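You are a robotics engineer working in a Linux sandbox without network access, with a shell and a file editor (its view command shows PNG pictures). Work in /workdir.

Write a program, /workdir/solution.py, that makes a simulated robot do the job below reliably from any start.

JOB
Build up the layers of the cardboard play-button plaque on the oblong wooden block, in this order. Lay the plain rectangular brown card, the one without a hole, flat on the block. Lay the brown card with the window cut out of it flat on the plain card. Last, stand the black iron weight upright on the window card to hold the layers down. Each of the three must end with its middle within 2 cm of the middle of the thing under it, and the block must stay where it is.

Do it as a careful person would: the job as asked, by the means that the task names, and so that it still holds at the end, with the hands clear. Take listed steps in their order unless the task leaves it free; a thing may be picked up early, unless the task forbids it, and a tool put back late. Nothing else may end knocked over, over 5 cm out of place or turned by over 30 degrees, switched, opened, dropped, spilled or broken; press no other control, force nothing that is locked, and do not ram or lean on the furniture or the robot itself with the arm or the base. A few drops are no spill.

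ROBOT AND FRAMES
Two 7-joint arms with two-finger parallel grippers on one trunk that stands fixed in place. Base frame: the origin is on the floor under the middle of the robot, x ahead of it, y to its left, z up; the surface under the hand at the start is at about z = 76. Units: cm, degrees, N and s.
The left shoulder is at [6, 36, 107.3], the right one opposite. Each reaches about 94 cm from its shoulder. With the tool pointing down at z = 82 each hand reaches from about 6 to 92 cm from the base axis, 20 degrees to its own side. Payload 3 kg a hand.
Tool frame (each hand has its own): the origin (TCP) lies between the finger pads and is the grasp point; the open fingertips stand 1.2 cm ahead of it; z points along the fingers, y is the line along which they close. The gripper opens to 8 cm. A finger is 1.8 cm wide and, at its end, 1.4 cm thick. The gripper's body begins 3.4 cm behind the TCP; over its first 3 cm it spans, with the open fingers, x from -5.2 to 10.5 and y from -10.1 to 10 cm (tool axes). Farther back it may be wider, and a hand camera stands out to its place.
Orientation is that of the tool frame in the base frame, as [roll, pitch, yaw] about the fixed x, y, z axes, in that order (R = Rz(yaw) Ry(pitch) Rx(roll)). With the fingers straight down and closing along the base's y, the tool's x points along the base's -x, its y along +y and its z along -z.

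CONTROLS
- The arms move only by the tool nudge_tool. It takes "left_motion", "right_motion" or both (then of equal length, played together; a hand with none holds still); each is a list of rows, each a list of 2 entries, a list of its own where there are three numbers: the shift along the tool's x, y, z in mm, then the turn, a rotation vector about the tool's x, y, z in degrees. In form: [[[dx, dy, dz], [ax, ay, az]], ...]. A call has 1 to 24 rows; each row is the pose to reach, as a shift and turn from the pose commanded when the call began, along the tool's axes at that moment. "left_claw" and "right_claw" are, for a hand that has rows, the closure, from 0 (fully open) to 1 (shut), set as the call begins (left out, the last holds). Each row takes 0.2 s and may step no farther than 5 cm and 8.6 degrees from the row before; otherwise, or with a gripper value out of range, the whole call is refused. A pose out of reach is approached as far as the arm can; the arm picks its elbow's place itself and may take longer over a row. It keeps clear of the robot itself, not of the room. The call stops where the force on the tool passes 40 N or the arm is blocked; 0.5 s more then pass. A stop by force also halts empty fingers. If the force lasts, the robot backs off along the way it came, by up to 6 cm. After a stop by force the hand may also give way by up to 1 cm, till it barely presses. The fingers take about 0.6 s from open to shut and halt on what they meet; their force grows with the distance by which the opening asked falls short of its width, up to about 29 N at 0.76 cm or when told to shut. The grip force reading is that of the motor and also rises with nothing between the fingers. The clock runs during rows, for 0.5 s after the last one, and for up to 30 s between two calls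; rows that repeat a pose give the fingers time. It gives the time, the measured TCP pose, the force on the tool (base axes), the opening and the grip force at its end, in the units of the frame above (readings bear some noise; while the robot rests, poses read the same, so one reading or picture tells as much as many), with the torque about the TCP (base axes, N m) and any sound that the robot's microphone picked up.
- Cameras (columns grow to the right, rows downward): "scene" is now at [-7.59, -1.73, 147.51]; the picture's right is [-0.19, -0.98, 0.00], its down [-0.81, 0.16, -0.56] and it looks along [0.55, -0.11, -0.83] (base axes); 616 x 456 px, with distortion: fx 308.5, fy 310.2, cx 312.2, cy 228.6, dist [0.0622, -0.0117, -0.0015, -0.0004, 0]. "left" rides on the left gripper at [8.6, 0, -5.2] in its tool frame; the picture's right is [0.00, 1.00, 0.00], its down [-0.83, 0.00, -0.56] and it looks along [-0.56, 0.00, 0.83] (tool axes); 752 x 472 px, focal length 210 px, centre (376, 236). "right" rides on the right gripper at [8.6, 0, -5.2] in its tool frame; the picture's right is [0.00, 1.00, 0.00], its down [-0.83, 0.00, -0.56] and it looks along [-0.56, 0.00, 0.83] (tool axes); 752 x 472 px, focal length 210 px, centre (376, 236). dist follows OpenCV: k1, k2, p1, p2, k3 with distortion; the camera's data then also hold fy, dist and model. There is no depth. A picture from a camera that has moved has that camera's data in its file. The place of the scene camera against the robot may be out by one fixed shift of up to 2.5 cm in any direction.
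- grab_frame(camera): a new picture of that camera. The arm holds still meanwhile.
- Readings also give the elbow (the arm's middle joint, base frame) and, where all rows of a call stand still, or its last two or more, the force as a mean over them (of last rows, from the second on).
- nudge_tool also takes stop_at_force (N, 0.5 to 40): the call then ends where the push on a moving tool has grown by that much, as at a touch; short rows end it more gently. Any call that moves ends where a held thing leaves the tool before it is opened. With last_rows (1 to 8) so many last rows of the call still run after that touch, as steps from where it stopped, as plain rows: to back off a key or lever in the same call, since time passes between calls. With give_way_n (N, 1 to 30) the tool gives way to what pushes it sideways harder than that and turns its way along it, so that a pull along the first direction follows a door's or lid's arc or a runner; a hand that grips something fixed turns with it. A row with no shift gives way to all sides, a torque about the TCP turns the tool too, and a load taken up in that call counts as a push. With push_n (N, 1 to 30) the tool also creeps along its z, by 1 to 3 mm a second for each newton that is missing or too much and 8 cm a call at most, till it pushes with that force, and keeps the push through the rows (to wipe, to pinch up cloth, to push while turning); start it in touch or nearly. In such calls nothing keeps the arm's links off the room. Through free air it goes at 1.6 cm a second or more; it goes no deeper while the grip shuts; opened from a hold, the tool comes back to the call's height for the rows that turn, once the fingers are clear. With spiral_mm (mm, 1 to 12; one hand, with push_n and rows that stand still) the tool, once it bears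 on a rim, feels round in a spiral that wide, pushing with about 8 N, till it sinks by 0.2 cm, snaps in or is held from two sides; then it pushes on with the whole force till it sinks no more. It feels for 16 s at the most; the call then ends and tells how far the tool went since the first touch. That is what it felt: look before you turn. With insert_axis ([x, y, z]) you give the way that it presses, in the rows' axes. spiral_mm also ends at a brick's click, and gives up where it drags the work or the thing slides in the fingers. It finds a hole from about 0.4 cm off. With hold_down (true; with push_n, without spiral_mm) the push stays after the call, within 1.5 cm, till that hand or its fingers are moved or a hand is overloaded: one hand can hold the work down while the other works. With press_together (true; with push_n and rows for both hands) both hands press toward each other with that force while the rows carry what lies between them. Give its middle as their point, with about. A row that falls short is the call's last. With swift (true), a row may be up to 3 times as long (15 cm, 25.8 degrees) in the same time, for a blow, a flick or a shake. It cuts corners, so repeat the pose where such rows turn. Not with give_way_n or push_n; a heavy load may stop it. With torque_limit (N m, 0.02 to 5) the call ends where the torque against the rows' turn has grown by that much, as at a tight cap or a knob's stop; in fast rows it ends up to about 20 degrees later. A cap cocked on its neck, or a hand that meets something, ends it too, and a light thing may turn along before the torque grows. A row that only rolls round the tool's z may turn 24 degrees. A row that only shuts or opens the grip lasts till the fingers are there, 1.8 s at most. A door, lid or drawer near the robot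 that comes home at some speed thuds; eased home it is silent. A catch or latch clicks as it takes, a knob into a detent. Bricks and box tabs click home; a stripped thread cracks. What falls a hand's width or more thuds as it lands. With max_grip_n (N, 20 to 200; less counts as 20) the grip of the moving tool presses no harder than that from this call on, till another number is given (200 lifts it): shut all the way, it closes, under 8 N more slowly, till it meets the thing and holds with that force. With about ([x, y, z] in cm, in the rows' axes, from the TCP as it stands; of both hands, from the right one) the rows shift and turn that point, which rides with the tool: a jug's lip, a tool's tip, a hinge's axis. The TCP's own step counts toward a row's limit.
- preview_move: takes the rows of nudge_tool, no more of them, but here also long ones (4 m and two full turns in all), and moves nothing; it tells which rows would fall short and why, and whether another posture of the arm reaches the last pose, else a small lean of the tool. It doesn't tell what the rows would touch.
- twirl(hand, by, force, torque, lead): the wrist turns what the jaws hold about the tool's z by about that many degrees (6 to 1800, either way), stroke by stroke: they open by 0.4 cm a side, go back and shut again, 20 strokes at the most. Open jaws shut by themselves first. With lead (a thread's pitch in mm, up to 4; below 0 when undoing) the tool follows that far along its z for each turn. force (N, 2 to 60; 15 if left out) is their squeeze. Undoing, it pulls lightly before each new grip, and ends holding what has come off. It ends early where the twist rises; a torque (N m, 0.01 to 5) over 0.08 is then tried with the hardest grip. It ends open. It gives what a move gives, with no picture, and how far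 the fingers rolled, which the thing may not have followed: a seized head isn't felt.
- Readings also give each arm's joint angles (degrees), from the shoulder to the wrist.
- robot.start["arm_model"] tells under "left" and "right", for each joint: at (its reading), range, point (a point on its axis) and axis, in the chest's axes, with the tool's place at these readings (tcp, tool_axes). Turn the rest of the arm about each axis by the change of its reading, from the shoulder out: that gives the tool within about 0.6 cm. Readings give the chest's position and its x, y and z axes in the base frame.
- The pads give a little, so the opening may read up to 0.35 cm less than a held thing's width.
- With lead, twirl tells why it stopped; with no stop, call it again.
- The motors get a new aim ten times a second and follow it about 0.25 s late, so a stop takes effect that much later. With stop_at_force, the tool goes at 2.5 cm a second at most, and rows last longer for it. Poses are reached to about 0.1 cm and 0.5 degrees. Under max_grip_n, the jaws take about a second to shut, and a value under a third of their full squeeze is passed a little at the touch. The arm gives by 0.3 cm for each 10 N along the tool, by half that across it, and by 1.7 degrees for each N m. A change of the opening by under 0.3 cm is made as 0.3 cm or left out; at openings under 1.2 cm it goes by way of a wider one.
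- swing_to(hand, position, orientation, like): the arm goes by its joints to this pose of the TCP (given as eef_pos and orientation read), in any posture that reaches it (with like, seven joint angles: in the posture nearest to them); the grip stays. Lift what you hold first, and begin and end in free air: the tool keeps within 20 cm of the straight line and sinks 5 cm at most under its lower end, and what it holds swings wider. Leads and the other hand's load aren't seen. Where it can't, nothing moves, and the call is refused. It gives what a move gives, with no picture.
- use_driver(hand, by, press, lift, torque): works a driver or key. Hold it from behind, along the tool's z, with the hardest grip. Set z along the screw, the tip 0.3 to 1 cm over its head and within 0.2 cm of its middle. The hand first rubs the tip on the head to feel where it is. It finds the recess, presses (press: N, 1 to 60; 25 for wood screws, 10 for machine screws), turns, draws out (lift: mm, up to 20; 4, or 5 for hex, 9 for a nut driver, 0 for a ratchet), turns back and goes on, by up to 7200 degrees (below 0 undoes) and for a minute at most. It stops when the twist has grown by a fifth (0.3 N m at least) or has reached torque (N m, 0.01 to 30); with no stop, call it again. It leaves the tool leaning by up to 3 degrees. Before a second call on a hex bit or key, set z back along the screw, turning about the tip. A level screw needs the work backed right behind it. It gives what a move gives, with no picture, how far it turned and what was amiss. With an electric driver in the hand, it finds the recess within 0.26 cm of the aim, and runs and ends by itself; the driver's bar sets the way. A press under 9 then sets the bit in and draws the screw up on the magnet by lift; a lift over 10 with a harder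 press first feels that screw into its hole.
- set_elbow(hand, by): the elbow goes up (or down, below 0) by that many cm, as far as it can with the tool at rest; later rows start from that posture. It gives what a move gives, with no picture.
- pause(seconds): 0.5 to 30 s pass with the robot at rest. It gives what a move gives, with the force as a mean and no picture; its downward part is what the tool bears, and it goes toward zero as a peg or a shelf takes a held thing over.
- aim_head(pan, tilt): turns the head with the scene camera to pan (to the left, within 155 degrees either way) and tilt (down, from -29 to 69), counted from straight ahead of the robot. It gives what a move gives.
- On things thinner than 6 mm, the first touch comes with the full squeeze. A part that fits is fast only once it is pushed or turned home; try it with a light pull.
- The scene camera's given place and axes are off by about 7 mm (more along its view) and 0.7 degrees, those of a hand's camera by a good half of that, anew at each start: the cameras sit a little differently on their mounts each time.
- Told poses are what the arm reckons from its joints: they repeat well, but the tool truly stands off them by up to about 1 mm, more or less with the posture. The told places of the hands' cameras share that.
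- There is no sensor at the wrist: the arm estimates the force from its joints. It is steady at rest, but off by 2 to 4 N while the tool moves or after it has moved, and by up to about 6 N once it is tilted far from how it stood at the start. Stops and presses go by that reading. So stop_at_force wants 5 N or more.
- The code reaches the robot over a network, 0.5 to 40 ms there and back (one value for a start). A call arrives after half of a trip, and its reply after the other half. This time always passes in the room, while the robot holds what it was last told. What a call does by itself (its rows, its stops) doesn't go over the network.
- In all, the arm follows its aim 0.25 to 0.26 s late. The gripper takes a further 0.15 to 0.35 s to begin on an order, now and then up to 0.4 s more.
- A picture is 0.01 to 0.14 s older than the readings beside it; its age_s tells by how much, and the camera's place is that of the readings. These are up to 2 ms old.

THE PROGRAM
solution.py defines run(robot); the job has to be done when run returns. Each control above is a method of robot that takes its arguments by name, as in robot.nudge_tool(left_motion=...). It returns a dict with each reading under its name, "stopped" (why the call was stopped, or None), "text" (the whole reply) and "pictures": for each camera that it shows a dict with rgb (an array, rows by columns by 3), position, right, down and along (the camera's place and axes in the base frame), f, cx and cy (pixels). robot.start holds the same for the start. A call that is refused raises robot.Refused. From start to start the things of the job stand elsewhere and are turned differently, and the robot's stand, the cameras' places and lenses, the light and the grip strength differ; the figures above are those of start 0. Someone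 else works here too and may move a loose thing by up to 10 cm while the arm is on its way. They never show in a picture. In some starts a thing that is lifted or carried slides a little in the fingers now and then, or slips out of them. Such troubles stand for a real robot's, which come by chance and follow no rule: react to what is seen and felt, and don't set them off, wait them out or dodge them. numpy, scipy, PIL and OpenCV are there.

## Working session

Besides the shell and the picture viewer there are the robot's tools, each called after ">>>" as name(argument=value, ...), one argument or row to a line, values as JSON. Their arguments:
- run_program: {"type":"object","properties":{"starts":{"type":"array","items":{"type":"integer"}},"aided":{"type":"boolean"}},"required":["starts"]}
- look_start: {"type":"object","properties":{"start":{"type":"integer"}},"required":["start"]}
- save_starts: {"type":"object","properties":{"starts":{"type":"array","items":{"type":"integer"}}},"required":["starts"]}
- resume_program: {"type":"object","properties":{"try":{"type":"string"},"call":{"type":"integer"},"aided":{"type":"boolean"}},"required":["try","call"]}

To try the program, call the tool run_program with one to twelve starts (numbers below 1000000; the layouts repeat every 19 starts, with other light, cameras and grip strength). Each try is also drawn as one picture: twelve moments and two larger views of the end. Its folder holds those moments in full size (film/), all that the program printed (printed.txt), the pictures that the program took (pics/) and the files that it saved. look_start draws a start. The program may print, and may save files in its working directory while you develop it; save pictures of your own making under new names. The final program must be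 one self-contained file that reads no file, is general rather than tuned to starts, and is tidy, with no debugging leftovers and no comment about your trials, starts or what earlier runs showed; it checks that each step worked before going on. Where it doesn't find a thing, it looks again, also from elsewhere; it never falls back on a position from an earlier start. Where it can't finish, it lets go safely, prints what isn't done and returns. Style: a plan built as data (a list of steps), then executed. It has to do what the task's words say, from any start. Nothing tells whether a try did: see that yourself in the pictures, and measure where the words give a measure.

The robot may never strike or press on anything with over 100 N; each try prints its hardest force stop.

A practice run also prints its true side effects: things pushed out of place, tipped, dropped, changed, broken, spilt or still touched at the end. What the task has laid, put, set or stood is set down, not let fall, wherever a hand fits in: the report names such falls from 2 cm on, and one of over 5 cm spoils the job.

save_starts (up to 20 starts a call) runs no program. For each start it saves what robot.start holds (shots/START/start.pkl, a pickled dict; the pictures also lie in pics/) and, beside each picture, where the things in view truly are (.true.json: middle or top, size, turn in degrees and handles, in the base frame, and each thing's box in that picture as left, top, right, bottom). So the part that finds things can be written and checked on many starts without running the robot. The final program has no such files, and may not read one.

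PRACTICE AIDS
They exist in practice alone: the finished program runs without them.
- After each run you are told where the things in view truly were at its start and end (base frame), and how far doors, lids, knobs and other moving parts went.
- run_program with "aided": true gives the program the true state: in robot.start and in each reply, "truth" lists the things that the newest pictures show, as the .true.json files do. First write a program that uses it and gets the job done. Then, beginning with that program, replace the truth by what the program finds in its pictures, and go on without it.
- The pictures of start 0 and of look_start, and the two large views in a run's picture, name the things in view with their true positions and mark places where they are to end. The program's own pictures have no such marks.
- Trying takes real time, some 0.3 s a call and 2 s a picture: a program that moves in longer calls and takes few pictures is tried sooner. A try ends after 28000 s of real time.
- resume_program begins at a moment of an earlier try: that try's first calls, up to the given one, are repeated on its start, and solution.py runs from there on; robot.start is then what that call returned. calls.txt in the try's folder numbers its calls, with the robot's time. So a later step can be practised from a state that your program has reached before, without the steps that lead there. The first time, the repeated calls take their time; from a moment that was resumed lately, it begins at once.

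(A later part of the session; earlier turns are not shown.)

```bash
cd /workdir && ls runs | tail -20; cat runs/016_start5/log.txt | tail -80
```

```text
013_start17
013_start20
013_start22
013_start24
013_start25
013_start29
013_start30
013_start31
013_start32
013_start33
013_start35
013_start37
014_start10
015_start1
015_start10
015_start37
015_start4
016_start12
016_start18
016_start5
175 nudg r t273 69.15 -4.91 80.27 yaw0.0 Fz 0.0 gap 8.01 0.2  
176 nudg r t274 69.13 -4.93 88.26 yaw0.0 Fz 0.2 gap 8.01 0.1  
      see plain card 69.05 -4.91 79.0 yaw 0.0 s 0.97
      see wooden block 69.20 -4.95 76.0 yaw 0.0 s 0.86
>> step: lay the window card on the plain card
179 nudg r t275 69.09 -4.93 89.99 yaw0.0 Fz -0.2 gap 8.01 0.0  
180 nudg r t276 57.88 2.18 89.93 yaw-0.3 Fz -1.2 gap 8.01 0.1  
      see iron weight 54.51 -16.29 76.0 yaw 0.0 s 0.96
      see window card 57.81 2.19 76.0 yaw 0.0 s 0.99
182 nudg r t281 57.79 2.18 81.28 yaw-0.2 Fz 1.0 gap 8.01 0.0  
      see window card 57.76 2.19 76.0 yaw 0.0 s 0.99
184 nudg r t283 57.77 2.2 78.17 yaw0.3 Fz 0.1 gap 8.01 0.0  
      see window card 57.72 2.19 76.0 yaw 0.0 s 0.99
186 nudg r t285 57.74 2.21 77.24 yaw-0.2 Fz -0.3 gap 8.01 0.0 TOUCH 
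      see window card 57.67 2.19 76.0 yaw 0.0 s 0.99
188 nudg r t288 57.74 2.21 77.25 yaw-0.1 Fz -0.4 gap 6.97 16.6  
189 nudg r t289 57.7 2.19 81.51 yaw-0.1 Fz 0.7 gap 6.97 17.8  {'W': [57.6, 2.2, 80.4, -89.0, 0]}
190 nudg r t290 54.11 -1.9 81.57 yaw-0.2 Fz 0.2 gap 6.97 17.2  {'W': [54.0, -1.9, 80.4, -89.0, 0]}
191 nudg r t292 69.01 -4.83 81.5 yaw-0.1 Fz -0.5 gap 6.97 16.5  {'W': [68.2, -4.8, 80.3, -90.0, 1]}
      find_held window card 68.24 -4.85 80.3 yaw -1.4 s 0.87
193 nudg r t293 69.8 -4.92 81.52 yaw-0.1 Fz -0.4 gap 6.97 16.2  {'W': [69.0, -4.9, 80.3, -90.0, 0]}
194 nudg r t295 69.83 -4.92 80.56 yaw0.4 Fz -0.5 gap 6.97 16.8 TOUCH {'W': [69.0, -5.0, 79.4, -89.0, 0]}
195 nudg r t297 69.83 -4.92 80.56 yaw0.4 Fz -0.7 gap 7.95 0.0  
196 nudg r t298 69.81 -4.94 88.54 yaw0.4 Fz 0.7 gap 7.95 0.0  
      see window card 69.11 -4.84 79.3 yaw 0.0 s 0.91
      shows_under plain card True
      see wooden block 69.26 -4.95 76.0 yaw 0.0 s 0.79
>> step: stand the weight on the window card
199 nudg r t300 69.81 -4.94 90.05 yaw0.4 Fz 0.4 gap 7.95 0.0  
200 nudg r t302 54.49 -16.32 92.2 yaw-0.2 Fz -1.9 gap 7.95 0.1  
      see iron weight 54.56 -16.43 76.0 yaw 0.0 s 0.99
202 nudg r t305 54.53 -16.44 84.89 yaw0.0 Fz -0.6 gap 7.95 0.0  
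      see iron weight 54.39 -16.48 76.0 yaw 0.0 s 0.93
204 nudg r t307 54.34 -16.49 82.1 yaw0.0 Fz 0.4 gap 7.95 0.2  
      see iron weight 54.28 -16.43 76.0 yaw 0.0 s 0.97
206 nudg r t310 54.31 -16.5 82.1 yaw0.0 Fz 1.4 gap 3.16 44.0  
207 nudg r t311 54.3 -16.43 83.1 yaw0.1 Fz -10.7 gap 3.16 44.1  {'G': [54.3, -16.5, 80.6, 143.0, 0]}
208 nudg r t313 57.32 -4.82 83.24 yaw-0.4 Fz 3.5 gap 3.11 44.5  {'G': [56.8, -4.9, 79.6, 142.0, 0]}
209 nudg r t314 57.92 -4.8 83.22 yaw0.5 Fz 4.2 gap 3.11 44.2  {'G': [57.4, -4.8, 79.6, 143.0, 0]}
210 nudg r t314 58.1 -4.91 85.77 yaw-0.2 Fz -11.4 gap 3.11 43.7  {'G': [57.6, -5.0, 82.1, 142.0, 1]}
      find_held iron weight 57.85 -4.90 78.5 yaw 0.0 s 0.95
>> trouble: the iron weight has sunk in the fingers
212 nudg r t318 58.06 -4.88 83.22 yaw-0.5 Fz -9.2 gap 3.11 43.5 TOUCH {'G': [57.5, -4.9, 79.6, 142.0, 0]}
213 nudg r t320 58.09 -4.91 83.21 yaw-0.4 Fz -8.5 gap 3.11 44.0 TOUCH {'G': [57.6, -5.0, 79.6, 142.0, 0]}
214 nudg r t322 58.09 -4.96 83.23 yaw-0.5 Fz -2.0 gap 8.01 0.1  {'G': [57.7, -4.9, 79.6, 142.0, 0]}
215 nudg r t323 58.09 -4.93 91.98 yaw-0.3 Fz -0.3 gap 8.01 0.0  
216 nudg r t324 67.16 -4.91 92.99 yaw0.0 Fz -1.0 gap 8.01 0.0  
      see iron weight 58.59 -4.82 79.6 yaw 0.0 s 0.56
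      see iron weight 57.85 -4.90 76.0 yaw 0.0 s 0.83
      see window card 69.15 -4.90 79.3 yaw -0.8 s 0.88
      shows_under plain card True
      see wooden block 69.41 -4.95 76.0 yaw 0.0 s 0.75
218 nudg r t327 43.97 -22.0 108.99 yaw0.0 Fz 1.2 gap 8.01 0.0  
219 nudg l t329 43.86 21.99 109.0 yaw0.1 Fz -0.7 gap 7.98 0.0  
222 aim_ r t330 43.97 -22.02 108.99 yaw0.0 Fz 0.1 gap 8.01 0.1  
      agree iron weight 57.90 -5.05 76.0 yaw 0.0 s 0.95
>> step: stand the weight on the window card
224 nudg l t332 38.08 46.11 109.94 yaw0.0 Fz -1.0 gap 7.98 0.0  
226 nudg r t334 57.82 -5.04 92.24 yaw0.0 Fz 1.7 gap 8.01 0.0  
      see iron weight 57.90 -4.84 76.0 yaw 0.0 s 0.92
228 nudg r t338 57.91 -4.88 84.81 yaw0.0 Fz 2.6 gap 8.01 0.1  
      see iron weight 57.67 -4.88 76.0 yaw 0.0 s 0.97
230 nudg r t340 57.64 -4.84 82.08 yaw0.0 Fz 0.3 gap 8.01 0.0  
      see iron weight 57.56 -4.88 76.0 yaw 0.0 s 0.94
232 nudg r t343 57.63 -4.84 82.1 yaw0.0 Fz 1.5 gap 3.16 43.3  {'G': [57.6, -4.9, 79.6, 142.0, 0]}
233 nudg r t344 57.63 -4.93 86.58 yaw0.0 Fz -7.8 gap 3.16 43.9  {'G': [57.6, -5.0, 84.1, 142.0, 1]}
      find_held iron weight 57.36 -4.97 80.5 yaw 0.0 s 0.95
235 nudg r t344 57.18 -4.87 86.71 yaw0.0 Fz -8.6 gap 3.16 44.0  {'G': [57.2, -4.9, 84.2, 142.0, 0]}
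      find_held iron weight 57.06 -4.76 80.6 yaw 0.0 s 0.92
237 nudg r t346 69.15 -4.92 86.69 yaw0.0 Fz -9.8 gap 3.16 44.1  {'G': [69.2, -5.0, 84.2, 142.0, 0]}
      find_held iron weight 69.03 -4.96 80.6 yaw 0.0 s 0.86
239 nudg r t349 69.22 -4.91 85.59 yaw0.0 Fz -7.7 gap 3.16 43.9 TOUCH {'G': [69.2, -4.9, 83.1, 142.0, 0]}
240 nudg r t351 69.17 -4.91 85.6 yaw-0.1 Fz 1.0 gap 8.01 0.1  
241 nudg r t352 69.16 -4.96 95.77 yaw-0.1 Fz 0.8 gap 8.01 0.1  
      see iron weight 69.30 -4.86 79.6 yaw 0.0 s 0.97
      shows_under window card True
      shows_under plain card True
      see wooden block 69.29 -4.95 76.0 yaw 0.0 s 0.75
243 nudg r t356 38.05 -46.04 110.14 yaw-0.1 Fz 0.6 gap 8.01 0.1  
>> done: all three layers are in place
```

```bash
cd /workdir && sed -n 420,830p solution.py
```

```text
        if fits.sum() != 1:
            return None
        found.append((middles[fits][0], stats[fits][0][4]))
    (left, left_area), (right, right_area) = found
    alike = abs(np.log(left_area / right_area)) < 0.25 and abs(left[1] - right[1]) < 9
    return np.array([left, right]) if alike else None


def camera_shift(picture, brightness, position, axes):
    """How far a hand camera sits off its given place (tool frame), judged by the open pads."""
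    camera = camera_axes(picture)
    pads = (np.array([PAD * (1, -1, 1), PAD]) @ axes.T + position - picture['position']) @ camera.T
    centre = np.array([picture['cx'], picture['cy']]) - 0.5
    seen = find_pads(brightness, pads[:, :2] / pads[:, 2:] * picture['f'] + centre)
    if seen is None:
        return None
    rays = np.c_[(seen - centre) / picture['f'], np.ones(2)]
    depth = 2 * PAD[1] / np.linalg.norm(rays[1] - rays[0])
    return axes.T @ camera.T @ (pads.mean(axis=0) - depth * rays.mean(axis=0))


# ---------------------------------------------------------------- moving a hand

LIGHT_GRIP, FULL_GRIP = 20, 200                 # N
TRAVEL = TABLE + 14                             # at this height the fingers pass over all the job's things

# The fingers point down, less a lean that takes the wrist back; at yaw 0 they close along the base's y.
Pose = namedtuple('Pose', 'x y z yaw lean', defaults=(0.0, 0.0))


def tool_axes(pose):
    return spin(pose.yaw) @ np.diag([-1.0, 1.0, -1.0]) @ Rotation.from_euler('y', -pose.lean, degrees=True).as_matrix()


def in_base(pose, points):
    return points @ tool_axes(pose).T + pose[:3]


def between(start, end, shift, turn):
    """Poses from start (left out) to end, at most shift cm and turn degrees apart."""
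    change = np.subtract(end, start)
    count = int(max(1, np.ceil(np.linalg.norm(change[:3]) / shift), np.ceil(np.linalg.norm(change[3:]) / turn)))
    return [Pose(*(np.array(start) + change * k / count)) for k in range(1, count + 1)]


class Trouble(Exception):
    """A step didn't go as planned and has to be thought over."""


class Hand:
    """One arm with its gripper and camera."""

    def __init__(self, robot, side):
        self.robot, self.side = robot, side
        self.outward = 1 if side == 'left' else -1
        self.shoulder = np.array(robot.start['arm_model'][side]['point'][0][:2])
        self.parking = Pose(38, 46 * self.outward, 110)
        self.pose = Pose(0, 0, 0)
        self.wrist_range = robot.start['arm_model'][side]['range'][-1]
        self.shift = np.zeros(3)
        self.table_colour = None
        self.read(robot.start)
        picture = robot.start['pictures'][side]
        self.brightest = picture['rgb'].max(axis=2)
        self.mount_place = self.axes.T @ (picture['position'] - self.position)
        self.mount_axes = camera_axes(picture) @ self.axes

    def read(self, reply):
        self.position = np.array(reply[self.side + '_eef_pos'], float)
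        self.axes = Rotation.from_euler('xyz', reply[self.side + '_orientation'], degrees=True).as_matrix()
        self.gap = reply[self.side + '_finger_gap']
        self.squeeze = reply[self.side + '_gripper_force']
        self.force = np.array(reply[self.side + '_contact_force'], float)
        yaw = np.degrees(np.arctan2(-self.axes[0, 1], self.axes[1, 1]))
        lean = np.degrees(np.arctan2(-self.axes[2, 0], -self.axes[2, 2]))
        self.pose = Pose(*self.position, self.pose.yaw + wrap(yaw - self.pose.yaw), lean)

    def rows(self, poses):
        return [[(10 * self.axes.T @ (pose[:3] - self.position)).tolist(),
                 Rotation.from_matrix(self.axes.T @ tool_axes(pose)).as_rotvec(degrees=True).tolist()]
                for pose in poses]

    def nudge(self, poses, **options):
        reply = self.robot.nudge_tool(**{self.side + '_motion': self.rows(poses)}, **options)
        self.read(reply)
        return reply['stopped']

    def move(self, goal, pace=3.5, **options):
        """Goes straight to the goal by pace cm a row; tells why it was stopped, if it was."""
        poses = between(self.pose, goal, pace, 7.5)
        for first in range(0, len(poses), 20):
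            stopped = self.nudge(poses[first:first + 20], **options)
            if stopped:
                return stopped
        return None

    def go(self, goal, pace=3.5):
        """Moves through free air and makes sure that it got there."""
        stopped = self.move(goal, pace)
        if stopped or np.linalg.norm(self.position - goal[:3]) > 1.0:
            raise Trouble(f'the {self.side} hand was held up ({stopped or "out of reach"})')

    def rise(self, height):
        if self.pose.z < height - 0.3:
            self.move(self.pose._replace(z=height))

    def park(self):
        if np.linalg.norm(self.position - self.parking[:3]) > 2:
            self.rise(TRAVEL + 2)
            self.go(self.parking, pace=4.5)

    def feel_down(self, goal, early):
        """Sinks toward the goal till it touches. A stop above the height early is tried once more."""
        for _ in range(2):
            touched = self.move(goal, pace=0.2, stop_at_force=6)
            if not touched or self.pose.z < early:
                break
        return touched

    def set_gap(self, gap, force=FULL_GRIP):
        claw = {self.side + '_claw': float(np.clip(1 - gap / OPEN, 0, 1))}
        still = [[[0, 0, 0], [0, 0, 0]]] * 6
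        self.read(self.robot.nudge_tool(**{self.side + '_motion': still}, **claw, max_grip_n=force))

    def turns_to(self, pose):
        """Whether the last joint can give the hand this yaw, with some turn to spare."""
        bearing = np.degrees(np.arctan2(pose.y - self.shoulder[1], pose.x - self.shoulder[0]))
        return self.wrist_range[0] + 20 < self.outward * (pose.yaw - bearing) < self.wrist_range[1] - 20

    def strain(self, pose):
        """A cost that grows with the arm's stretch, steeply near the end of its reach."""
        stretch = np.linalg.norm(in_base(pose, np.array([0, 0, -20.0]))[:2] - self.shoulder)
        return stretch / 30 + (max(0, stretch - 72) / 3.5) ** 2

    def reaches(self, poses):
        """Whether the arm can follow these poses from where it is."""
        steps = [step for start, end in zip([self.pose] + poses, poses) for step in between(start, end, 200, 80)]
        try:
            reply = self.robot.preview_move(**{self.side + '_motion': self.rows(steps)})
        except self.robot.Refused:
            return False
        return 'fall short' not in reply['text']

    def look(self):
        """A view from the hand's camera, whose place is set right by the finger pads in it."""
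        picture = self.robot.grab_frame(camera=self.side)['pictures'][self.side]
        self.axes = Rotation.from_matrix(camera_axes(picture).T @ self.mount_axes).as_matrix()
        self.position = picture['position'] - self.axes @ self.mount_place
        if self.gap > OPEN - 0.08:
            self.brightest = np.maximum(self.brightest, picture['rgb'].max(axis=2))
            shift = camera_shift(picture, self.brightest, self.position, self.axes)
            if shift is not None:
                self.shift = shift
        own = [part @ self.axes.T + self.position for part in hand_parts(self.gap)]
        view = View(picture, self.axes @ self.shift, own, self.table_colour)
        if self.table_colour is None:
            self.table_colour = view.table
        return view


# ---------------------------------------------------------------- room on the table

def fingers(gap):
    return np.vstack([sheet((-0.9, 0.9), (gap / 2, gap / 2 + thick), z, 0.5) * (1, side, 1)
                      for side in (-1, 1) for thick, z in ((1.4, TIP), (2.6, -1.6))])


# The undersides of the open and the shut fingers, the gripper's body with the camera, and the wrist (tool frame).
FINGERS, FIST = fingers(OPEN), fingers(0)
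BODY = np.vstack([sheet((-5.2, 5.2), (-10.1, 10.1), -3.4), sheet((5.2, 10.5), (-4.0, 4.0), -3.4)])
WRIST = turned((7.0, -24.0), (3.5, -24.0))
CLEARANCE = 1.0         # a load is carried this far over whatever is under it


def stairs(track, corner):
    """Level and upright moves that stay over a close-set track of poses, which bends at the index corner."""
    levels = ndimage.grey_closing(np.maximum(track[:-1, 2], track[1:, 2]), 9, mode='nearest')
    poses = [Pose(*track[0])._replace(z=levels[0])]
    for k, level in enumerate(levels[1:], 1):
        here = Pose(*track[k])
        if abs(level - poses[-1].z) > 0.05:
            poses += [here._replace(z=poses[-1].z), here._replace(z=level)]
        elif k == corner:
            poses.append(here._replace(z=level))
    return poses + [Pose(*track[-1])._replace(z=levels[-1])]


class Table:
    """A map of the table top: where it ends, where it is bare, and where things stand that are no part of the job."""

    CELL = 0.25
    XS, YS = (np.arange(low - 12, high + 12, 0.25) for low, high in WORK_AREA)

    def __init__(self, views, places):
        grid = plane(self.XS, self.YS, TABLE)
        views = [view.without(places, 0.7) for view in views]
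        seen = np.array([view.sample(view.known, grid) > 0.99 for view in views])
        clear = np.array([view.sample(view.bare, grid) > 0.5 for view in views])
        bare, other = (seen & clear).any(axis=0), (seen & ~clear).any(axis=0)
        speck = np.ones((7, 7), bool)
        self.clutter = ndimage.binary_opening(other & ~bare, speck)
        self.near_clutter = ndimage.distance_transform_edt(~self.clutter) * self.CELL < 1.5
        doubtful = ndimage.binary_opening(~bare & (other | (self.heights(places, 2.5) == 0)), speck[:3, :3])
        xs, ys = np.array([place.xy for place in places.values()]).T
        self.front = self.edge(views, 0, xs.min(), -22, np.arange(-30, 30, 0.5))
        right, left = (self.edge(views, 1, y, by, self.front + np.arange(2, 20, 0.5))
                       for y, by in ((ys.min(), -16), (ys.max(), 16)))
        beyond = (grid[..., 0] < self.front) | (grid[..., 1] < right) | (grid[..., 1] > left)
        self.room = ndimage.distance_transform_edt(~(doubtful | beyond)) * self.CELL

    def edge(self, views, axis, start, by, across):
        """How far the table reaches from start along x or y: up to the first long straight step in colour."""
        way = start + np.arange(0, by, np.sign(by) * self.CELL)
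        grid = plane(way, across, TABLE)[..., [axis, 1 - axis, 2]]
        for_view = []
        for view in views:
            seen = ndimage.minimum_filter(view.sample(view.known, grid), 7) > 0.99
            step = sum(ndimage.morphological_gradient(ndimage.uniform_filter(view.sample(image, grid), (1, 5)), (5, 1))
                       for image in (view.shade, view.tint))
            for_view.append((seen & (step > 0.08)).sum(axis=1) > 0.6 * np.maximum(seen.sum(axis=1), 20))
        return next(iter(way[np.any(for_view, axis=0)]), way[-1])

    def heights(self, places, margin):
        """How high the job's things stand over each cell, each grown sideways by a margin."""
        grid = plane(self.XS, self.YS, 0.0)
        heights = np.zeros(grid.shape[:2])
        for thing, place in places.items():
            for part in thing.parts:
                if thing.period:
                    over = covers(thing, place, grid, margin)
                else:
                    over = np.linalg.norm(grid[..., :2] - place.xy, axis=-1) < part[:, 0].max() + margin
                heights = np.maximum(heights, over * place.put(part)[:, 2].max())
        return heights

    def at(self, image, points):
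        rows = np.clip(np.round((points[..., 0] - self.XS[0]) / self.CELL).astype(int), 0, len(self.XS) - 1)
        columns = np.clip(np.round((points[..., 1] - self.YS[0]) / self.CELL).astype(int), 0, len(self.YS) - 1)
        return image[rows, columns]

    def clashes(self, heights, pose, tips=FINGERS):
        """Whether the hand would be in one of the job's things."""
        tips, body = in_base(pose, tips), in_base(pose, BODY)
        return (self.at(heights, tips) > tips[:, 2] + 0.05).any() or (self.at(heights, body) > body[:, 2] - 0.15).any()

    def blocks(self, heights, pose, tips=FINGERS):
        """Whether the hand would be in one of the job's things, or its fingers in something else."""
        points = in_base(pose, tips)
        return self.at(self.clutter, points[points[:, 2] < TABLE + 2.9]).any() or self.clashes(heights, pose, tips)

    def crowding(self, pose):
        """A cost for having the hand over other things, whose heights aren't known."""
        return sum(weight * self.at(self.near_clutter, in_base(pose, part)).mean()
                   for weight, part in ((5, FINGERS), (8, BODY), (5, WRIST)))

    def route(self, heights, block, load, start, end):
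        """A low way from start to end for a hand and its load (tool frame), as a list of poses.

        It keeps to the bare table where it can, is lifted only over what lies in the way,
        and comes over the block from its end.
        """
        low = TABLE + CLEARANCE + start.z - in_base(start, load)[:, 2].min()
        hand = np.vstack([FINGERS[::3], BODY[::3]])
        points = np.vstack([load, hand]) @ tool_axes(start._replace(yaw=0)).T
        carried = np.arange(len(points)) < len(load)

        def leg(a, b):
            """The poses along a straight stretch, each as low as it may be, and what the stretch costs."""
            poses = np.array([a] + between(a, b, 1.0, 6.0))
            cos, sin = (f(np.radians(poses[:, 3:4])) for f in (np.cos, np.sin))
            swept = np.stack([poses[:, :1] + cos * points[:, 0] - sin * points[:, 1],
                              poses[:, 1:2] + sin * points[:, 0] + cos * points[:, 1]], axis=-1)
            tops = np.maximum(self.at(heights, swept), self.at(self.clutter, swept) * carried * (TABLE + 3.6))
            poses[:, 2] = np.maximum((tops + CLEARANCE - points[:, 2]).max(axis=1), low)
            lifted = poses[:, 2] - low
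            sideways = abs(np.sin(np.arctan2(b.y - a.y, b.x - a.x) - np.radians(block.yaw)))
            crowded = self.at(self.near_clutter, swept)
            cost = (1 + (lifted > 2) * (1 + 4 * sideways) + 3 * np.maximum(lifted - 3.8, 0)
                    + 6 * (tops[:, carried] > 0).mean(axis=1) * (lifted < 2)
                    + 30 * crowded[:, carried].mean(axis=1) + 3 * crowded.mean(axis=1))
            return poses, cost.sum()

        around = box(np.arange(-30, 10, 3), np.arange(-36, 37, 3), (0,))
        spots = Place(end.x, end.y, 0, wrap(block.yaw, 180)).put(around)
        corners = [Pose(*spot, end.yaw, end.lean) for spot in spots if spot[0] > min(max(self.front + 6, 36), start.x)]
        corners.append(Pose(*(np.add(start, end) / 2))._replace(z=0))
        ways = [(leg(start._replace(z=0), c), leg(c, end._replace(z=0))) for c in corners]
        first, second = min(ways, key=lambda way: way[0][1] + way[1][1])
        track = np.vstack([first[0], second[0][1:]])
        track[0, 2], track[-1, 2] = max(track[0, 2], start.z + CLEARANCE), max(track[-1, 2], end.z + CLEARANCE)
        return stairs(track, len(first[0]) - 1)


# ---------------------------------------------------------------- the job

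CENTRED = 1.4           # a layer farther than this from the middle of the one under it is laid anew
KNOB = 6.0              # height over the weight's foot at which its knob is gripped
KNOB_WIDTH = 3.2
SHIFTS = (0, -1.5, 1.5, -3, 3)                  # where along a card it may be gripped
STATIONS = ((44, 22, 0), (36, 16, -15), (50, 18, 15), (40, 38, 0))      # the hands' x and y and the head's pan

# The way of the fallen weight's knob: drawn clear of the block, then up and over the rim of the foot.
REARING = np.array([(3.3, 0, 1.6), (9.3, 0, 3.0), (7.0, 0, 5.9), (3.5, 0, 7.1), (0.0, 0, 6.5)])

# A way to take a thing: the hand's yaw, the shift of the grip along the thing, the hand's lean, its yaw at the goal.
Grip = namedtuple('Grip', 'hand yaw shift lean end_yaw', defaults=(0, 0, 0))
# A way to push a card: the direction, the height of the fingertips and how far its edge goes.
Push = namedtuple('Push', 'heading level distance')


def grip_pose(thing, place, yaw, grip):
    """The pose of the hand that holds the thing at a place, at about the given yaw."""
    if thing is WEIGHT:
        return Pose(place.x, place.y, place.z + KNOB, yaw, grip.lean)
    yaw += wrap(place.yaw - yaw, 180)
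    x, y, _ = spin(yaw)[:, 0] * grip.shift + (place.x, place.y, 0)
    return Pose(x, y, place.z + TIP, yaw, grip.lean)


def holds(hand, thing):
    width = KNOB_WIDTH if thing is WEIGHT else thing.width
    return hand.squeeze > 5 and -0.42 < hand.gap - width < 0.2


class Job:
    """What is known of the things, and the ways to handle them."""

    def __init__(self, robot):
        self.robot = robot
        self.hands = [Hand(robot, 'left'), Hand(robot, 'right')]
        self.stations = list(STATIONS)
        self.places = {}
        self.home = None                # where the block stood at first
        self.table = None
        self.held = None
        self.misses = Counter()         # grips in a row that failed, for each thing

    def others(self, *things):
        return {thing: place for thing, place in self.places.items() if thing not in things}

    def stacked(self, thing):
        return thing in self.places and self.places[thing].z > TABLE + 2.9

    def off_table(self, thing):
        """Whether the thing is stacked or leans on the block."""
        return thing in self.places and self.places[thing].z > TABLE

    def lies_on(self, thing, base):
        return (self.stacked(thing) and base in self.places
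                and self.places[thing].apart(self.places[base]) < CENTRED)

    def tucked_under(self, thing):
        """Whether a card on the table reaches under the rim of a stacked one, which it would lift along."""
        outline = self.places[thing].put(footprint(thing))
        return thing in CARDS and not self.stacked(thing) and any(
            self.stacked(card) and covers(card, self.places[card], outline, 0.4).any() for card in CARDS)

    def block_stayed(self):
        return self.home is not None and BLOCK in self.places and self.places[BLOCK].apart(self.home) < 2

    def level_for(self, thing):
        """How high the stack is under the thing's layer."""
        return TABLE + BLOCK.height + sum(card.height for card in LAYERS[:LAYERS.index(thing)] if self.stacked(card))

    # -- getting about

    def make_way(self, hand):
        """Parks the other hand."""
        for other in self.hands:
            if other is not hand:
                other.park()

    def hover(self, hand, pose):
        """Brings one hand over a spot, with the other out of the way."""
        self.make_way(hand)
        hand.rise(TRAVEL)
        hand.go(pose._replace(z=max(pose.z, TRAVEL)))

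    # -- looking

    def take_stock(self):
        """Finds out anew where everything is."""
        measured = BLOCK in self.places and self.inspect_stack()
        self.survey()
        if BLOCK not in self.places or not (measured or self.inspect_stack()):
            raise Trouble('the block is not found')
        self.home = self.home or self.places[BLOCK]

    def survey(self):
        """Finds the things that lie on the table, from one pair of viewpoints after another."""
        settled = {t: p for t, p in self.places.items() if t is BLOCK or self.off_table(t)}
        self.places = dict(settled)
        for _ in STATIONS:
            x, y, pan = self.stations[0]
            for hand in self.hands:
                hand.rise(TRAVEL + 2)
            for hand in sorted(self.hands, key=lambda h: h.position[2]):
                hand.go(Pose(x, y * hand.outward, 109), pace=4.5)
            views = [hand.look() for hand in self.hands]
            self.robot.aim_head(pan=pan, tilt=52)
            scene = View(self.robot.grab_frame(camera='scene')['pictures']['scene'])
            rest = [view.without(settled) for view in views + [scene]]
            for thing in THINGS:
                if thing not in self.places:
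                    self.note(thing, self.pick_out(rest, thing))
            self.table = Table(views, self.places) if self.places else None
            self.stations = self.stations[1:] + self.stations[:1]
            if len(self.places) == len(THINGS):
                return

    def pick_out(self, views, thing):
```

```bash
cd /workdir && sed -n 830,1229p solution.py
```

```text
    def pick_out(self, views, thing):
        """Where the thing is on the table, or None. Near the block, the weight may also lie on its side."""
        place = agree(views, thing)
        if place is None and thing is WEIGHT and BLOCK in self.places:
            place = agree(views, FALLEN)
            return place if place and place.apart(self.places[BLOCK]) < 22 else None
        rivals = [p for t, p in self.places.items() if BLOCK in (thing, t)]
        return place if place and all(place.apart(p) > 3 for p in rivals) else None

    def inspect_stack(self, view=None):
        """Works out from the top down what is on the block, and measures the block. False if it is gone."""
        block, above = self.places[BLOCK], {}
        if view is None:
            hand = min(self.hands, key=lambda h: np.linalg.norm(h.shoulder - block.xy))
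            self.hover(hand, Pose(block.x - 2, block.y, TRAVEL + 3))
            view = hand.look()
        for thing in reversed(LAYERS):
            if thing in self.places and not self.off_table(thing):
                continue
            rest = view.without(above)
            if not (above and self.stacked(thing) and shows_under(rest, thing, self.places[thing])):
                self.note(thing, find_at_block(rest, thing, block, self.level_for(thing)))
            if thing is PLAIN and thing not in self.places and self.stacked(WINDOW):
                along = replace(self.places[WINDOW], z=self.level_for(PLAIN))
                self.note(PLAIN, along if shows_under(rest, PLAIN, along) else None)
            if self.off_table(thing):
                above[thing] = self.places[thing]
        for thing in filter(self.stacked, LAYERS):
            self.places[thing] = replace(self.places[thing], z=self.level_for(thing))
        seen = find_near(view.without(self.others(BLOCK)), BLOCK, block, 11, least_seen=0.25)
        if not above:
            self.note(BLOCK, seen if seen.score > SURE else None)
        elif seen.score > SURE and seen.apart(block) > 1:
            self.note(BLOCK, seen)
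        return BLOCK in self.places

    def note(self, thing, place):
        if place is None:
            self.places.pop(thing, None)
        else:
            self.places[thing] = place

    def sight(self, view, thing, radius, spread=None):
        """The thing's place in a view, near where it was last seen, or None."""
        if thing in CARDS and not self.stacked(thing):
            view = view.without({BLOCK: self.places[BLOCK]})
        for by_tint in (True,) if self.stacked(thing) else (False, True):
            place = find_near(view, thing, self.places[thing], radius, spread, by_tint)
            if place.score > SURE:
                return place
        return None

    def find_again(self, hand, thing):
        """Looks from higher up for a thing that is no longer as it was."""
        hand.rise(TRAVEL + 4)
        view = hand.look()
        place = self.sight(view, thing, 13)
        if thing is WEIGHT and not self.stacked(thing):
            fallen = find_near(view, FALLEN, self.places[thing], 6)
            if fallen.score > (place.score if place else SURE):
                return self.stand_up(fallen)
        if place is None or place.apart(self.places[thing]) < 0.5:
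            del self.places[thing]
            self.misses[thing] += 1
            raise Trouble(f'the {thing.name} does not lie as it was seen')
        print(f'the {thing.name} has been moved')
        self.places[thing] = place

    # -- choosing how to go about it

    def grips(self, thing, goal):
        """The ways to take the thing to the goal, the easiest first, each with its two poses."""
        place = self.places[thing]
        if thing is WEIGHT:
            ways = [(yaw, 0, lean, end) for yaw in range(-90, 91, 30) for lean in (0, 20) for end in {yaw, 0}]
        else:
            turns = [wrap(p.yaw, 180) + np.array([0, -180, 180]) for p in (place, goal)]
            ways = [(yaw, shift, 0, end) for yaw in turns[0] for end in turns[1] for shift in SHIFTS]
        options = []
        for grip in (Grip(hand, *way) for way in ways for hand in self.hands):
            poses = grip_pose(thing, place, grip.yaw, grip), grip_pose(thing, goal, grip.end_yaw, grip)
            if all(grip.hand.turns_to(pose) for pose in poses):
                turning = abs(grip.yaw) + abs(grip.end_yaw) + abs(grip.yaw - grip.end_yaw)
                cost = sum(self.table.crowding(pose) + grip.hand.strain(pose) for pose in poses)
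                options.append((cost + abs(grip.shift) / 2 + grip.lean / 40 + turning / 60, grip, poses))
        return [option[1:] for option in sorted(options, key=lambda option: option[0])]

    def within_reach(self, hand, *poses):
        self.make_way(hand)
        first, last = (pose._replace(z=pose.z + 8) for pose in (poses[0], poses[-1]))
        return hand.reaches([first, *poses, last])

    def choose_grip(self, thing, goal):
        """The easiest grip that is clear of the other things and within reach, or None."""
        if self.tucked_under(thing):
            return None
        heights = self.table.heights(self.others(thing), 0.3)
        clear = [(grip, poses) for grip, poses in self.grips(thing, goal)
                 if not any(self.table.blocks(heights, pose) for pose in poses)]
        return next((grip for grip, poses in clear[:24] if self.within_reach(grip.hand, *poses)), None)

    def in_the_way(self, thing, goal):
        """The loose things that stand where the hand would best take or leave the thing, tallest first."""
        poses = self.grips(thing, goal)[0][1]
        loose = [t for t in reversed(LAYERS) if t in self.others(thing) and not self.off_table(t)]
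        return [t for t in loose
                if any(self.table.clashes(self.table.heights({t: self.places[t]}, 0.3), pose) for pose in poses)]

    def free_spots(self, thing):
        """Places on the bare table with room for the thing and a hand, the handiest first."""
        place, block = self.places[thing], self.places[BLOCK]
        spots = box(np.arange(36, 72, 2), np.arange(-44, 44, 2), (TABLE,))
        room = self.table.at(self.table.room, spots)
        apart = np.min([np.linalg.norm(spots[:, :2] - p.xy, axis=1) for p in self.others(thing).values()], axis=0)
        moved = np.linalg.norm(spots[:, :2] - place.xy, axis=1)
        cost = moved + 0.5 * np.linalg.norm(spots[:, :2] - block.xy, axis=1) + 4 * np.maximum(10 - room, 0)
        cost += 6 * np.maximum(17 - apart, 0) + 2 * np.maximum(42 - spots[:, 0], 0)
        usable = np.flatnonzero((room > thing.length / 2 + 2) & (apart > 14) & (moved > 4))
        chosen = []
        for k in usable[np.argsort(cost[usable])]:
            spot = Place(spots[k, 0], spots[k, 1], TABLE, block.yaw)
            if len(chosen) < 4 and all(spot.apart(other) > 6 for other in chosen):
                chosen.append(spot)
        return chosen

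    def way_is_free(self, card, heading, distance):
        """Whether the card can slide this far over bare table and past the other loose things."""
        place = self.places[card]
        swept = np.vstack([place.shifted(spin(heading)[:, 0] * d).put(footprint(card, -0.4))
                           for d in np.arange(1, distance + 2)])
        ahead = {t: p for t, p in self.others(card).items() if not (place.slope and (t is BLOCK or self.stacked(t)))}
        heights = self.table.heights(ahead, 0)
        return self.table.at(self.table.room, swept).all() and not self.table.at(heights, swept).any()

    def pushes_off_block(self, card):
        """Ways to get a leaning card flat: from behind while it juts over the stack, else along the block's edge."""
        place, block = self.places[card], self.places[BLOCK]

        def overlap(heading):
            return span(BLOCK, block, heading)[1] - span(card, place, heading)[0]

        from_behind = [Push(place.downhill, self.level_for(card) + 0.25, overlap(place.downhill) + 2.5)]
        sideways = [Push(heading, TABLE + 0.6, overlap(heading) + 1)
                    for heading in sorted((place.downhill - 90, place.downhill + 90), key=overlap)]
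        sideways = [push for push in sideways if self.way_is_free(card, push.heading, push.distance)]
        return from_behind + sideways if overlap(place.downhill) > 2 else sideways + from_behind

    def pushes_into_open(self, card):
        """Ways to push a flat card to where there is room to take it, the shortest first."""
        place, roomy = self.places[card], self.table.heights(self.others(card), 1.2)
        for distance in (3, 5, 7, 9, 12):
            for heading in place.yaw + np.arange(0, 360, 90):
                end = place.shifted(spin(heading)[:, 0] * distance)
                grips = [grip_pose(card, end, 0, Grip(None, 0, shift)) for shift in SHIFTS[:3]]
                if (self.way_is_free(card, heading, distance)
                        and not self.table.at(roomy, end.put(footprint(card))).any()
                        and sum(not self.table.blocks(roomy, pose) for pose in grips) > 1):
                    yield Push(heading, TABLE, distance)

    # -- handling

    def close_in(self, thing, grip):
        """Lowers the open hand round the thing, looking again on the way. False if the thing isn't there."""
        hand, planned = grip.hand, self.places[thing]
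        self.hover(hand, grip_pose(thing, planned, grip.yaw, grip)._replace(z=planned.z + thing.height + 9))
        view = hand.look()
        for other in self.others(thing, BLOCK):
            if not self.off_table(other):
                self.places[other] = self.sight(view, other, 2, 10) or self.places[other]
        for lift in ((2.8, 0.0) if thing is WEIGHT else (4.0, 0.9, 0.0)):
            for _ in range(3):
                place = self.sight(view, thing, 2.5, 10)
                if place is None or place.apart(planned) > 2:
                    return False
                self.places[thing] = place
                target = grip_pose(thing, place, grip.yaw, grip)
                miss = tool_axes(target).T @ np.r_[hand.position[:2] - target[:2], 0]
                if lift > 0 or (abs(miss[1]) < (0.4 if thing is WEIGHT else 0.1) and abs(miss[0]) < 0.4):
                    break
                hand.move(target._replace(z=hand.pose.z))
                view = hand.look()
            if lift > 0:
                stopped = hand.move(target._replace(z=target.z + lift), pace=2.0, stop_at_force=10)
            elif thing is WEIGHT:
                stopped = hand.move(target, pace=0.5, stop_at_force=10)
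            else:
                sink = -0.05 - 0.06 * (self.misses[thing] % 3) if self.stacked(thing) else 0.6
                hand.feel_down(target._replace(z=target.z - sink), early=target.z + 0.2)
                stopped = hand.pose.z > target.z + 0.7
            if stopped:
                self.misses[thing] += 1
                raise Trouble(f'the hand met something on its way down to the {thing.name}')
            view = hand.look()
        place = self.sight(view, thing, 1.5, 0)
        return place is not None and place.apart(self.places[thing]) < 1

    def carry(self, thing, goal, grip):
        """Takes the thing up, carries it low, sets it down at the goal and looks at the result."""
        hand = grip.hand
        if not self.close_in(thing, grip):
            return self.find_again(hand, thing)
        start, origin = hand.pose, self.places[thing]
        end = grip_pose(thing, goal, grip.end_yaw, grip)._replace(z=start.z + goal.z - origin.z)
        load = (origin.put(footprint(thing)) - start[:3]) @ tool_axes(start)
        route = self.table.route(self.table.heights(self.others(thing), 1.2), self.places[BLOCK], load, start, end)
        hand.set_gap(*((0,) if thing is WEIGHT else (thing.width - 0.6, LIGHT_GRIP)))
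        self.misses[thing] = 0 if holds(hand, thing) else self.misses[thing] + 1
        if self.misses[thing]:
            raise Trouble(f'the fingers did not close on the {thing.name}')
        self.held = hand, thing
        del self.places[thing]

        def check_load():
            """Where the thing is in the fingers now. One that has sunk in them is carried no farther."""
            turn = hand.pose.yaw - start.yaw
            x, y, z = hand.position + spin(turn) @ (np.r_[origin.xy, origin.z] - start[:3])
            expected = Place(x, y, z, origin.yaw + turn)
            seen = find_held(hand.look(), thing, expected)
            if seen.score > SURE and seen.z < expected.z - 0.5:
                raise Trouble(f'the {thing.name} has sunk in the fingers')
            return seen if seen.score > SURE else expected

        for pose in route:
            if hand.pose.z > start.z + 2 * CLEARANCE and thing is WEIGHT:
                check_load()
            self.haul(pose)
        slid = check_load().xy - goal.xy
        if np.linalg.norm(slid) > 0.35:
            self.haul(hand.pose._replace(x=hand.pose.x - slid[0], y=hand.pose.y - slid[1]))
        if not hand.feel_down(hand.pose._replace(z=end.z - 1.0), early=end.z + 0.25) and holds(hand, thing):
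            raise Trouble(f'nothing is there to set the {thing.name} on')
        self.held = None
        hand.set_gap(OPEN)
        hand.rise(goal.z + thing.height + 9)
        if goal.z > TABLE:
            self.inspect_stack(hand.look())
        else:
            self.places[thing] = goal
            self.note(thing, self.sight(hand.look(), thing, 4))
        if thing not in self.places:
            raise Trouble(f'the {thing.name} is not seen where it was set down')

    def haul(self, pose):
        """Moves the held thing on, and makes sure that it came along."""
        hand, thing = self.held
        stopped = hand.move(pose, pace=2.5)
        if not holds(hand, thing):
            self.held = None
            raise Trouble(f'the {thing.name} slipped out of the fingers')
        if stopped or np.linalg.norm(hand.position - pose[:3]) > 1.0:
            raise Trouble(f'the hand was held up while it carried the {thing.name}')

    def carry_to_any(self, thing, goals):
        """Carries the thing to the first of the goals for which there is a grip. False if there is none."""
        for goal in goals:
            grip = self.choose_grip(thing, goal)
            if grip:
                self.carry(thing, goal, grip)
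                return True
        return False

    def push(self, card):
        """Pushes a card by its edge, with shut fingers, off the block or out into the open. False if it can't."""
        place, heights = self.places[card], self.table.heights(self.others(card), 0.3)
        for heading, level, distance in self.pushes_off_block(card) if place.slope else self.pushes_into_open(card):
            along = spin(heading)[:2, 0]
            edge = place.xy + along * (span(card, place, heading)[0] - place.xy @ along)
            for yaw in wrap(heading, 180), wrap(heading + 90, 180):
                start, end = (Pose(*(edge + along * d), level + TIP, yaw) for d in (-2.3, distance - 1.0))
                if any(self.table.blocks(heights, pose, FIST) for pose in [start] + between(start, end, 2, 90)):
                    continue
                for hand in sorted(self.hands, key=lambda h: h.strain(start)):
                    if hand.turns_to(start) and self.within_reach(hand, start, end):
                        self.stroke(hand, start, end)
                        self.misses[card] = 0
                        if place.slope:
                            self.inspect_stack()
                        else:
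                            self.places[card] = place.shifted(along * distance)
                            self.note(card, self.sight(hand.look(), card, distance + 2))
                        return True
        return False

    def stroke(self, hand, start, end):
        """Draws the shut fingertips level from start to end."""
        self.hover(hand, start)
        hand.set_gap(0, LIGHT_GRIP)
        hand.move(start._replace(z=start.z + 0.8), pace=2.0, stop_at_force=10)
        on_table = start.z < TABLE + TIP + 0.1
        hand.feel_down(start._replace(z=start.z - 0.5 * on_table), early=start.z + 0.2)
        if hand.pose.z < start.z + 0.25:
            hand.move(end._replace(z=hand.pose.z), pace=0.5, stop_at_force=12)
        hand.rise(TRAVEL + 3)
        hand.set_gap(OPEN)

    def stand_up(self, place):
        """Stands the fallen weight up again by its knob, with the hand leaning away from its body."""
        print('the weight lies on its side')
        del self.places[WEIGHT]
        heights = self.table.heights(self.places, 0.3)
        for yaw, lean in (wrap(place.yaw + 180), 22), (wrap(place.yaw), -22):
            knobs = [Pose(*knob, yaw, lean * share) for knob, share in zip(place.put(REARING), (1, 1, 0.5, 0, 0))]
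            poses = [Pose(*in_base(knob, np.array([0, 0, -0.6])), *knob[3:]) for knob in knobs]
            if any(self.table.blocks(heights, pose) for pose in poses):
                continue
            for hand in sorted(self.hands, key=lambda h: h.strain(poses[0])):
                if hand.turns_to(poses[0]) and self.within_reach(hand, *poses):
                    self.rear(hand, poses)
                    return self.take_stock()
        raise Trouble('there is no way to take the fallen weight')

    def rear(self, hand, poses):
        """Grips the knob at the first pose, lightly so that it can turn in the fingers, and leads it on."""
        self.hover(hand, poses[0])
        if not hand.move(poses[0], pace=1.0, stop_at_force=10):
            hand.set_gap(0, LIGHT_GRIP)
        for pose in poses[1:]:
            if not holds(hand, WEIGHT) or hand.move(pose, pace=0.5, stop_at_force=25):
                break
        self.held = (hand, WEIGHT) if holds(hand, WEIGHT) else None
        self.let_go()

    def bring(self, thing, goals):
        """Carries the thing to one of the goals, or does one thing that makes this possible."""
        place = self.places[thing]
        pushable = thing in CARDS and not self.stacked(thing)
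        if pushable and (place.slope or self.misses[thing] > 1) and self.push(thing):
            return
        if not place.slope and goals:
            if self.carry_to_any(thing, goals):
                return
            for other in self.in_the_way(thing, goals[0]) + [thing]:
                if self.carry_to_any(other, self.free_spots(other)):
                    return
            if pushable and self.push(thing):
                return
        raise Trouble(f'there is no way to take the {thing.name}')

    def stack(self, thing, base):
        """Works toward having the thing centred on its base, with nothing on top of it."""
        for upper in reversed(LAYERS[LAYERS.index(thing) + 1:]):
            if self.off_table(upper):
                print(f'the {upper.name} has to come off first')
                return self.bring(upper, self.free_spots(upper))
        for needed in (BLOCK, thing):
            if needed not in self.places:
                raise Trouble(f'the {needed.name} is not found')
        under = self.places[base]
        return self.bring(thing, [replace(under, z=under.z + base.height)])

    def let_go(self):
        """Sets down whatever is held, opens the hands and lifts them."""
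        if self.held:
            (hand, thing), self.held = self.held, None
            hand.feel_down(hand.pose._replace(z=TABLE + (KNOB if thing is WEIGHT else TIP) - 1.0), early=0)
        for hand in self.hands:
            if hand.gap < OPEN - 0.2:
                hand.set_gap(OPEN)
            hand.rise(TRAVEL + 2)


# ---------------------------------------------------------------- the plan

Step = namedtuple('Step', 'words thing base')

PLAN = [
    Step('lay the plain card on the block', PLAIN, BLOCK),
    Step('lay the window card on the plain card', WINDOW, PLAIN),
    Step('stand the weight on the window card', WEIGHT, WINDOW),
]
MOST_ROUNDS = 20


def run(robot):
    job = Job(robot)
    lost = True
    for _ in range(MOST_ROUNDS):
        try:
            if lost:
                job.let_go()
                job.take_stock()
                lost = False
            step = next((s for s in PLAN if not job.lies_on(s.thing, s.base)), None)
            if step is None:
                break
            print('step:', step.words)
            job.stack(step.thing, step.base)
        except (Trouble, robot.Refused) as trouble:
            print('trouble:', trouble)
            lost = True
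    try:
        job.let_go()
        for hand in job.hands:
            hand.park()
    except (Trouble, robot.Refused) as trouble:
        print('trouble:', trouble)
    undone = [s.words for s in PLAN if not job.lies_on(s.thing, s.base)]
    if not job.block_stayed():
        undone.append('keep the block where it was')
    print('not done: ' + '; '.join(undone) if undone else 'done: all three layers are in place')
```

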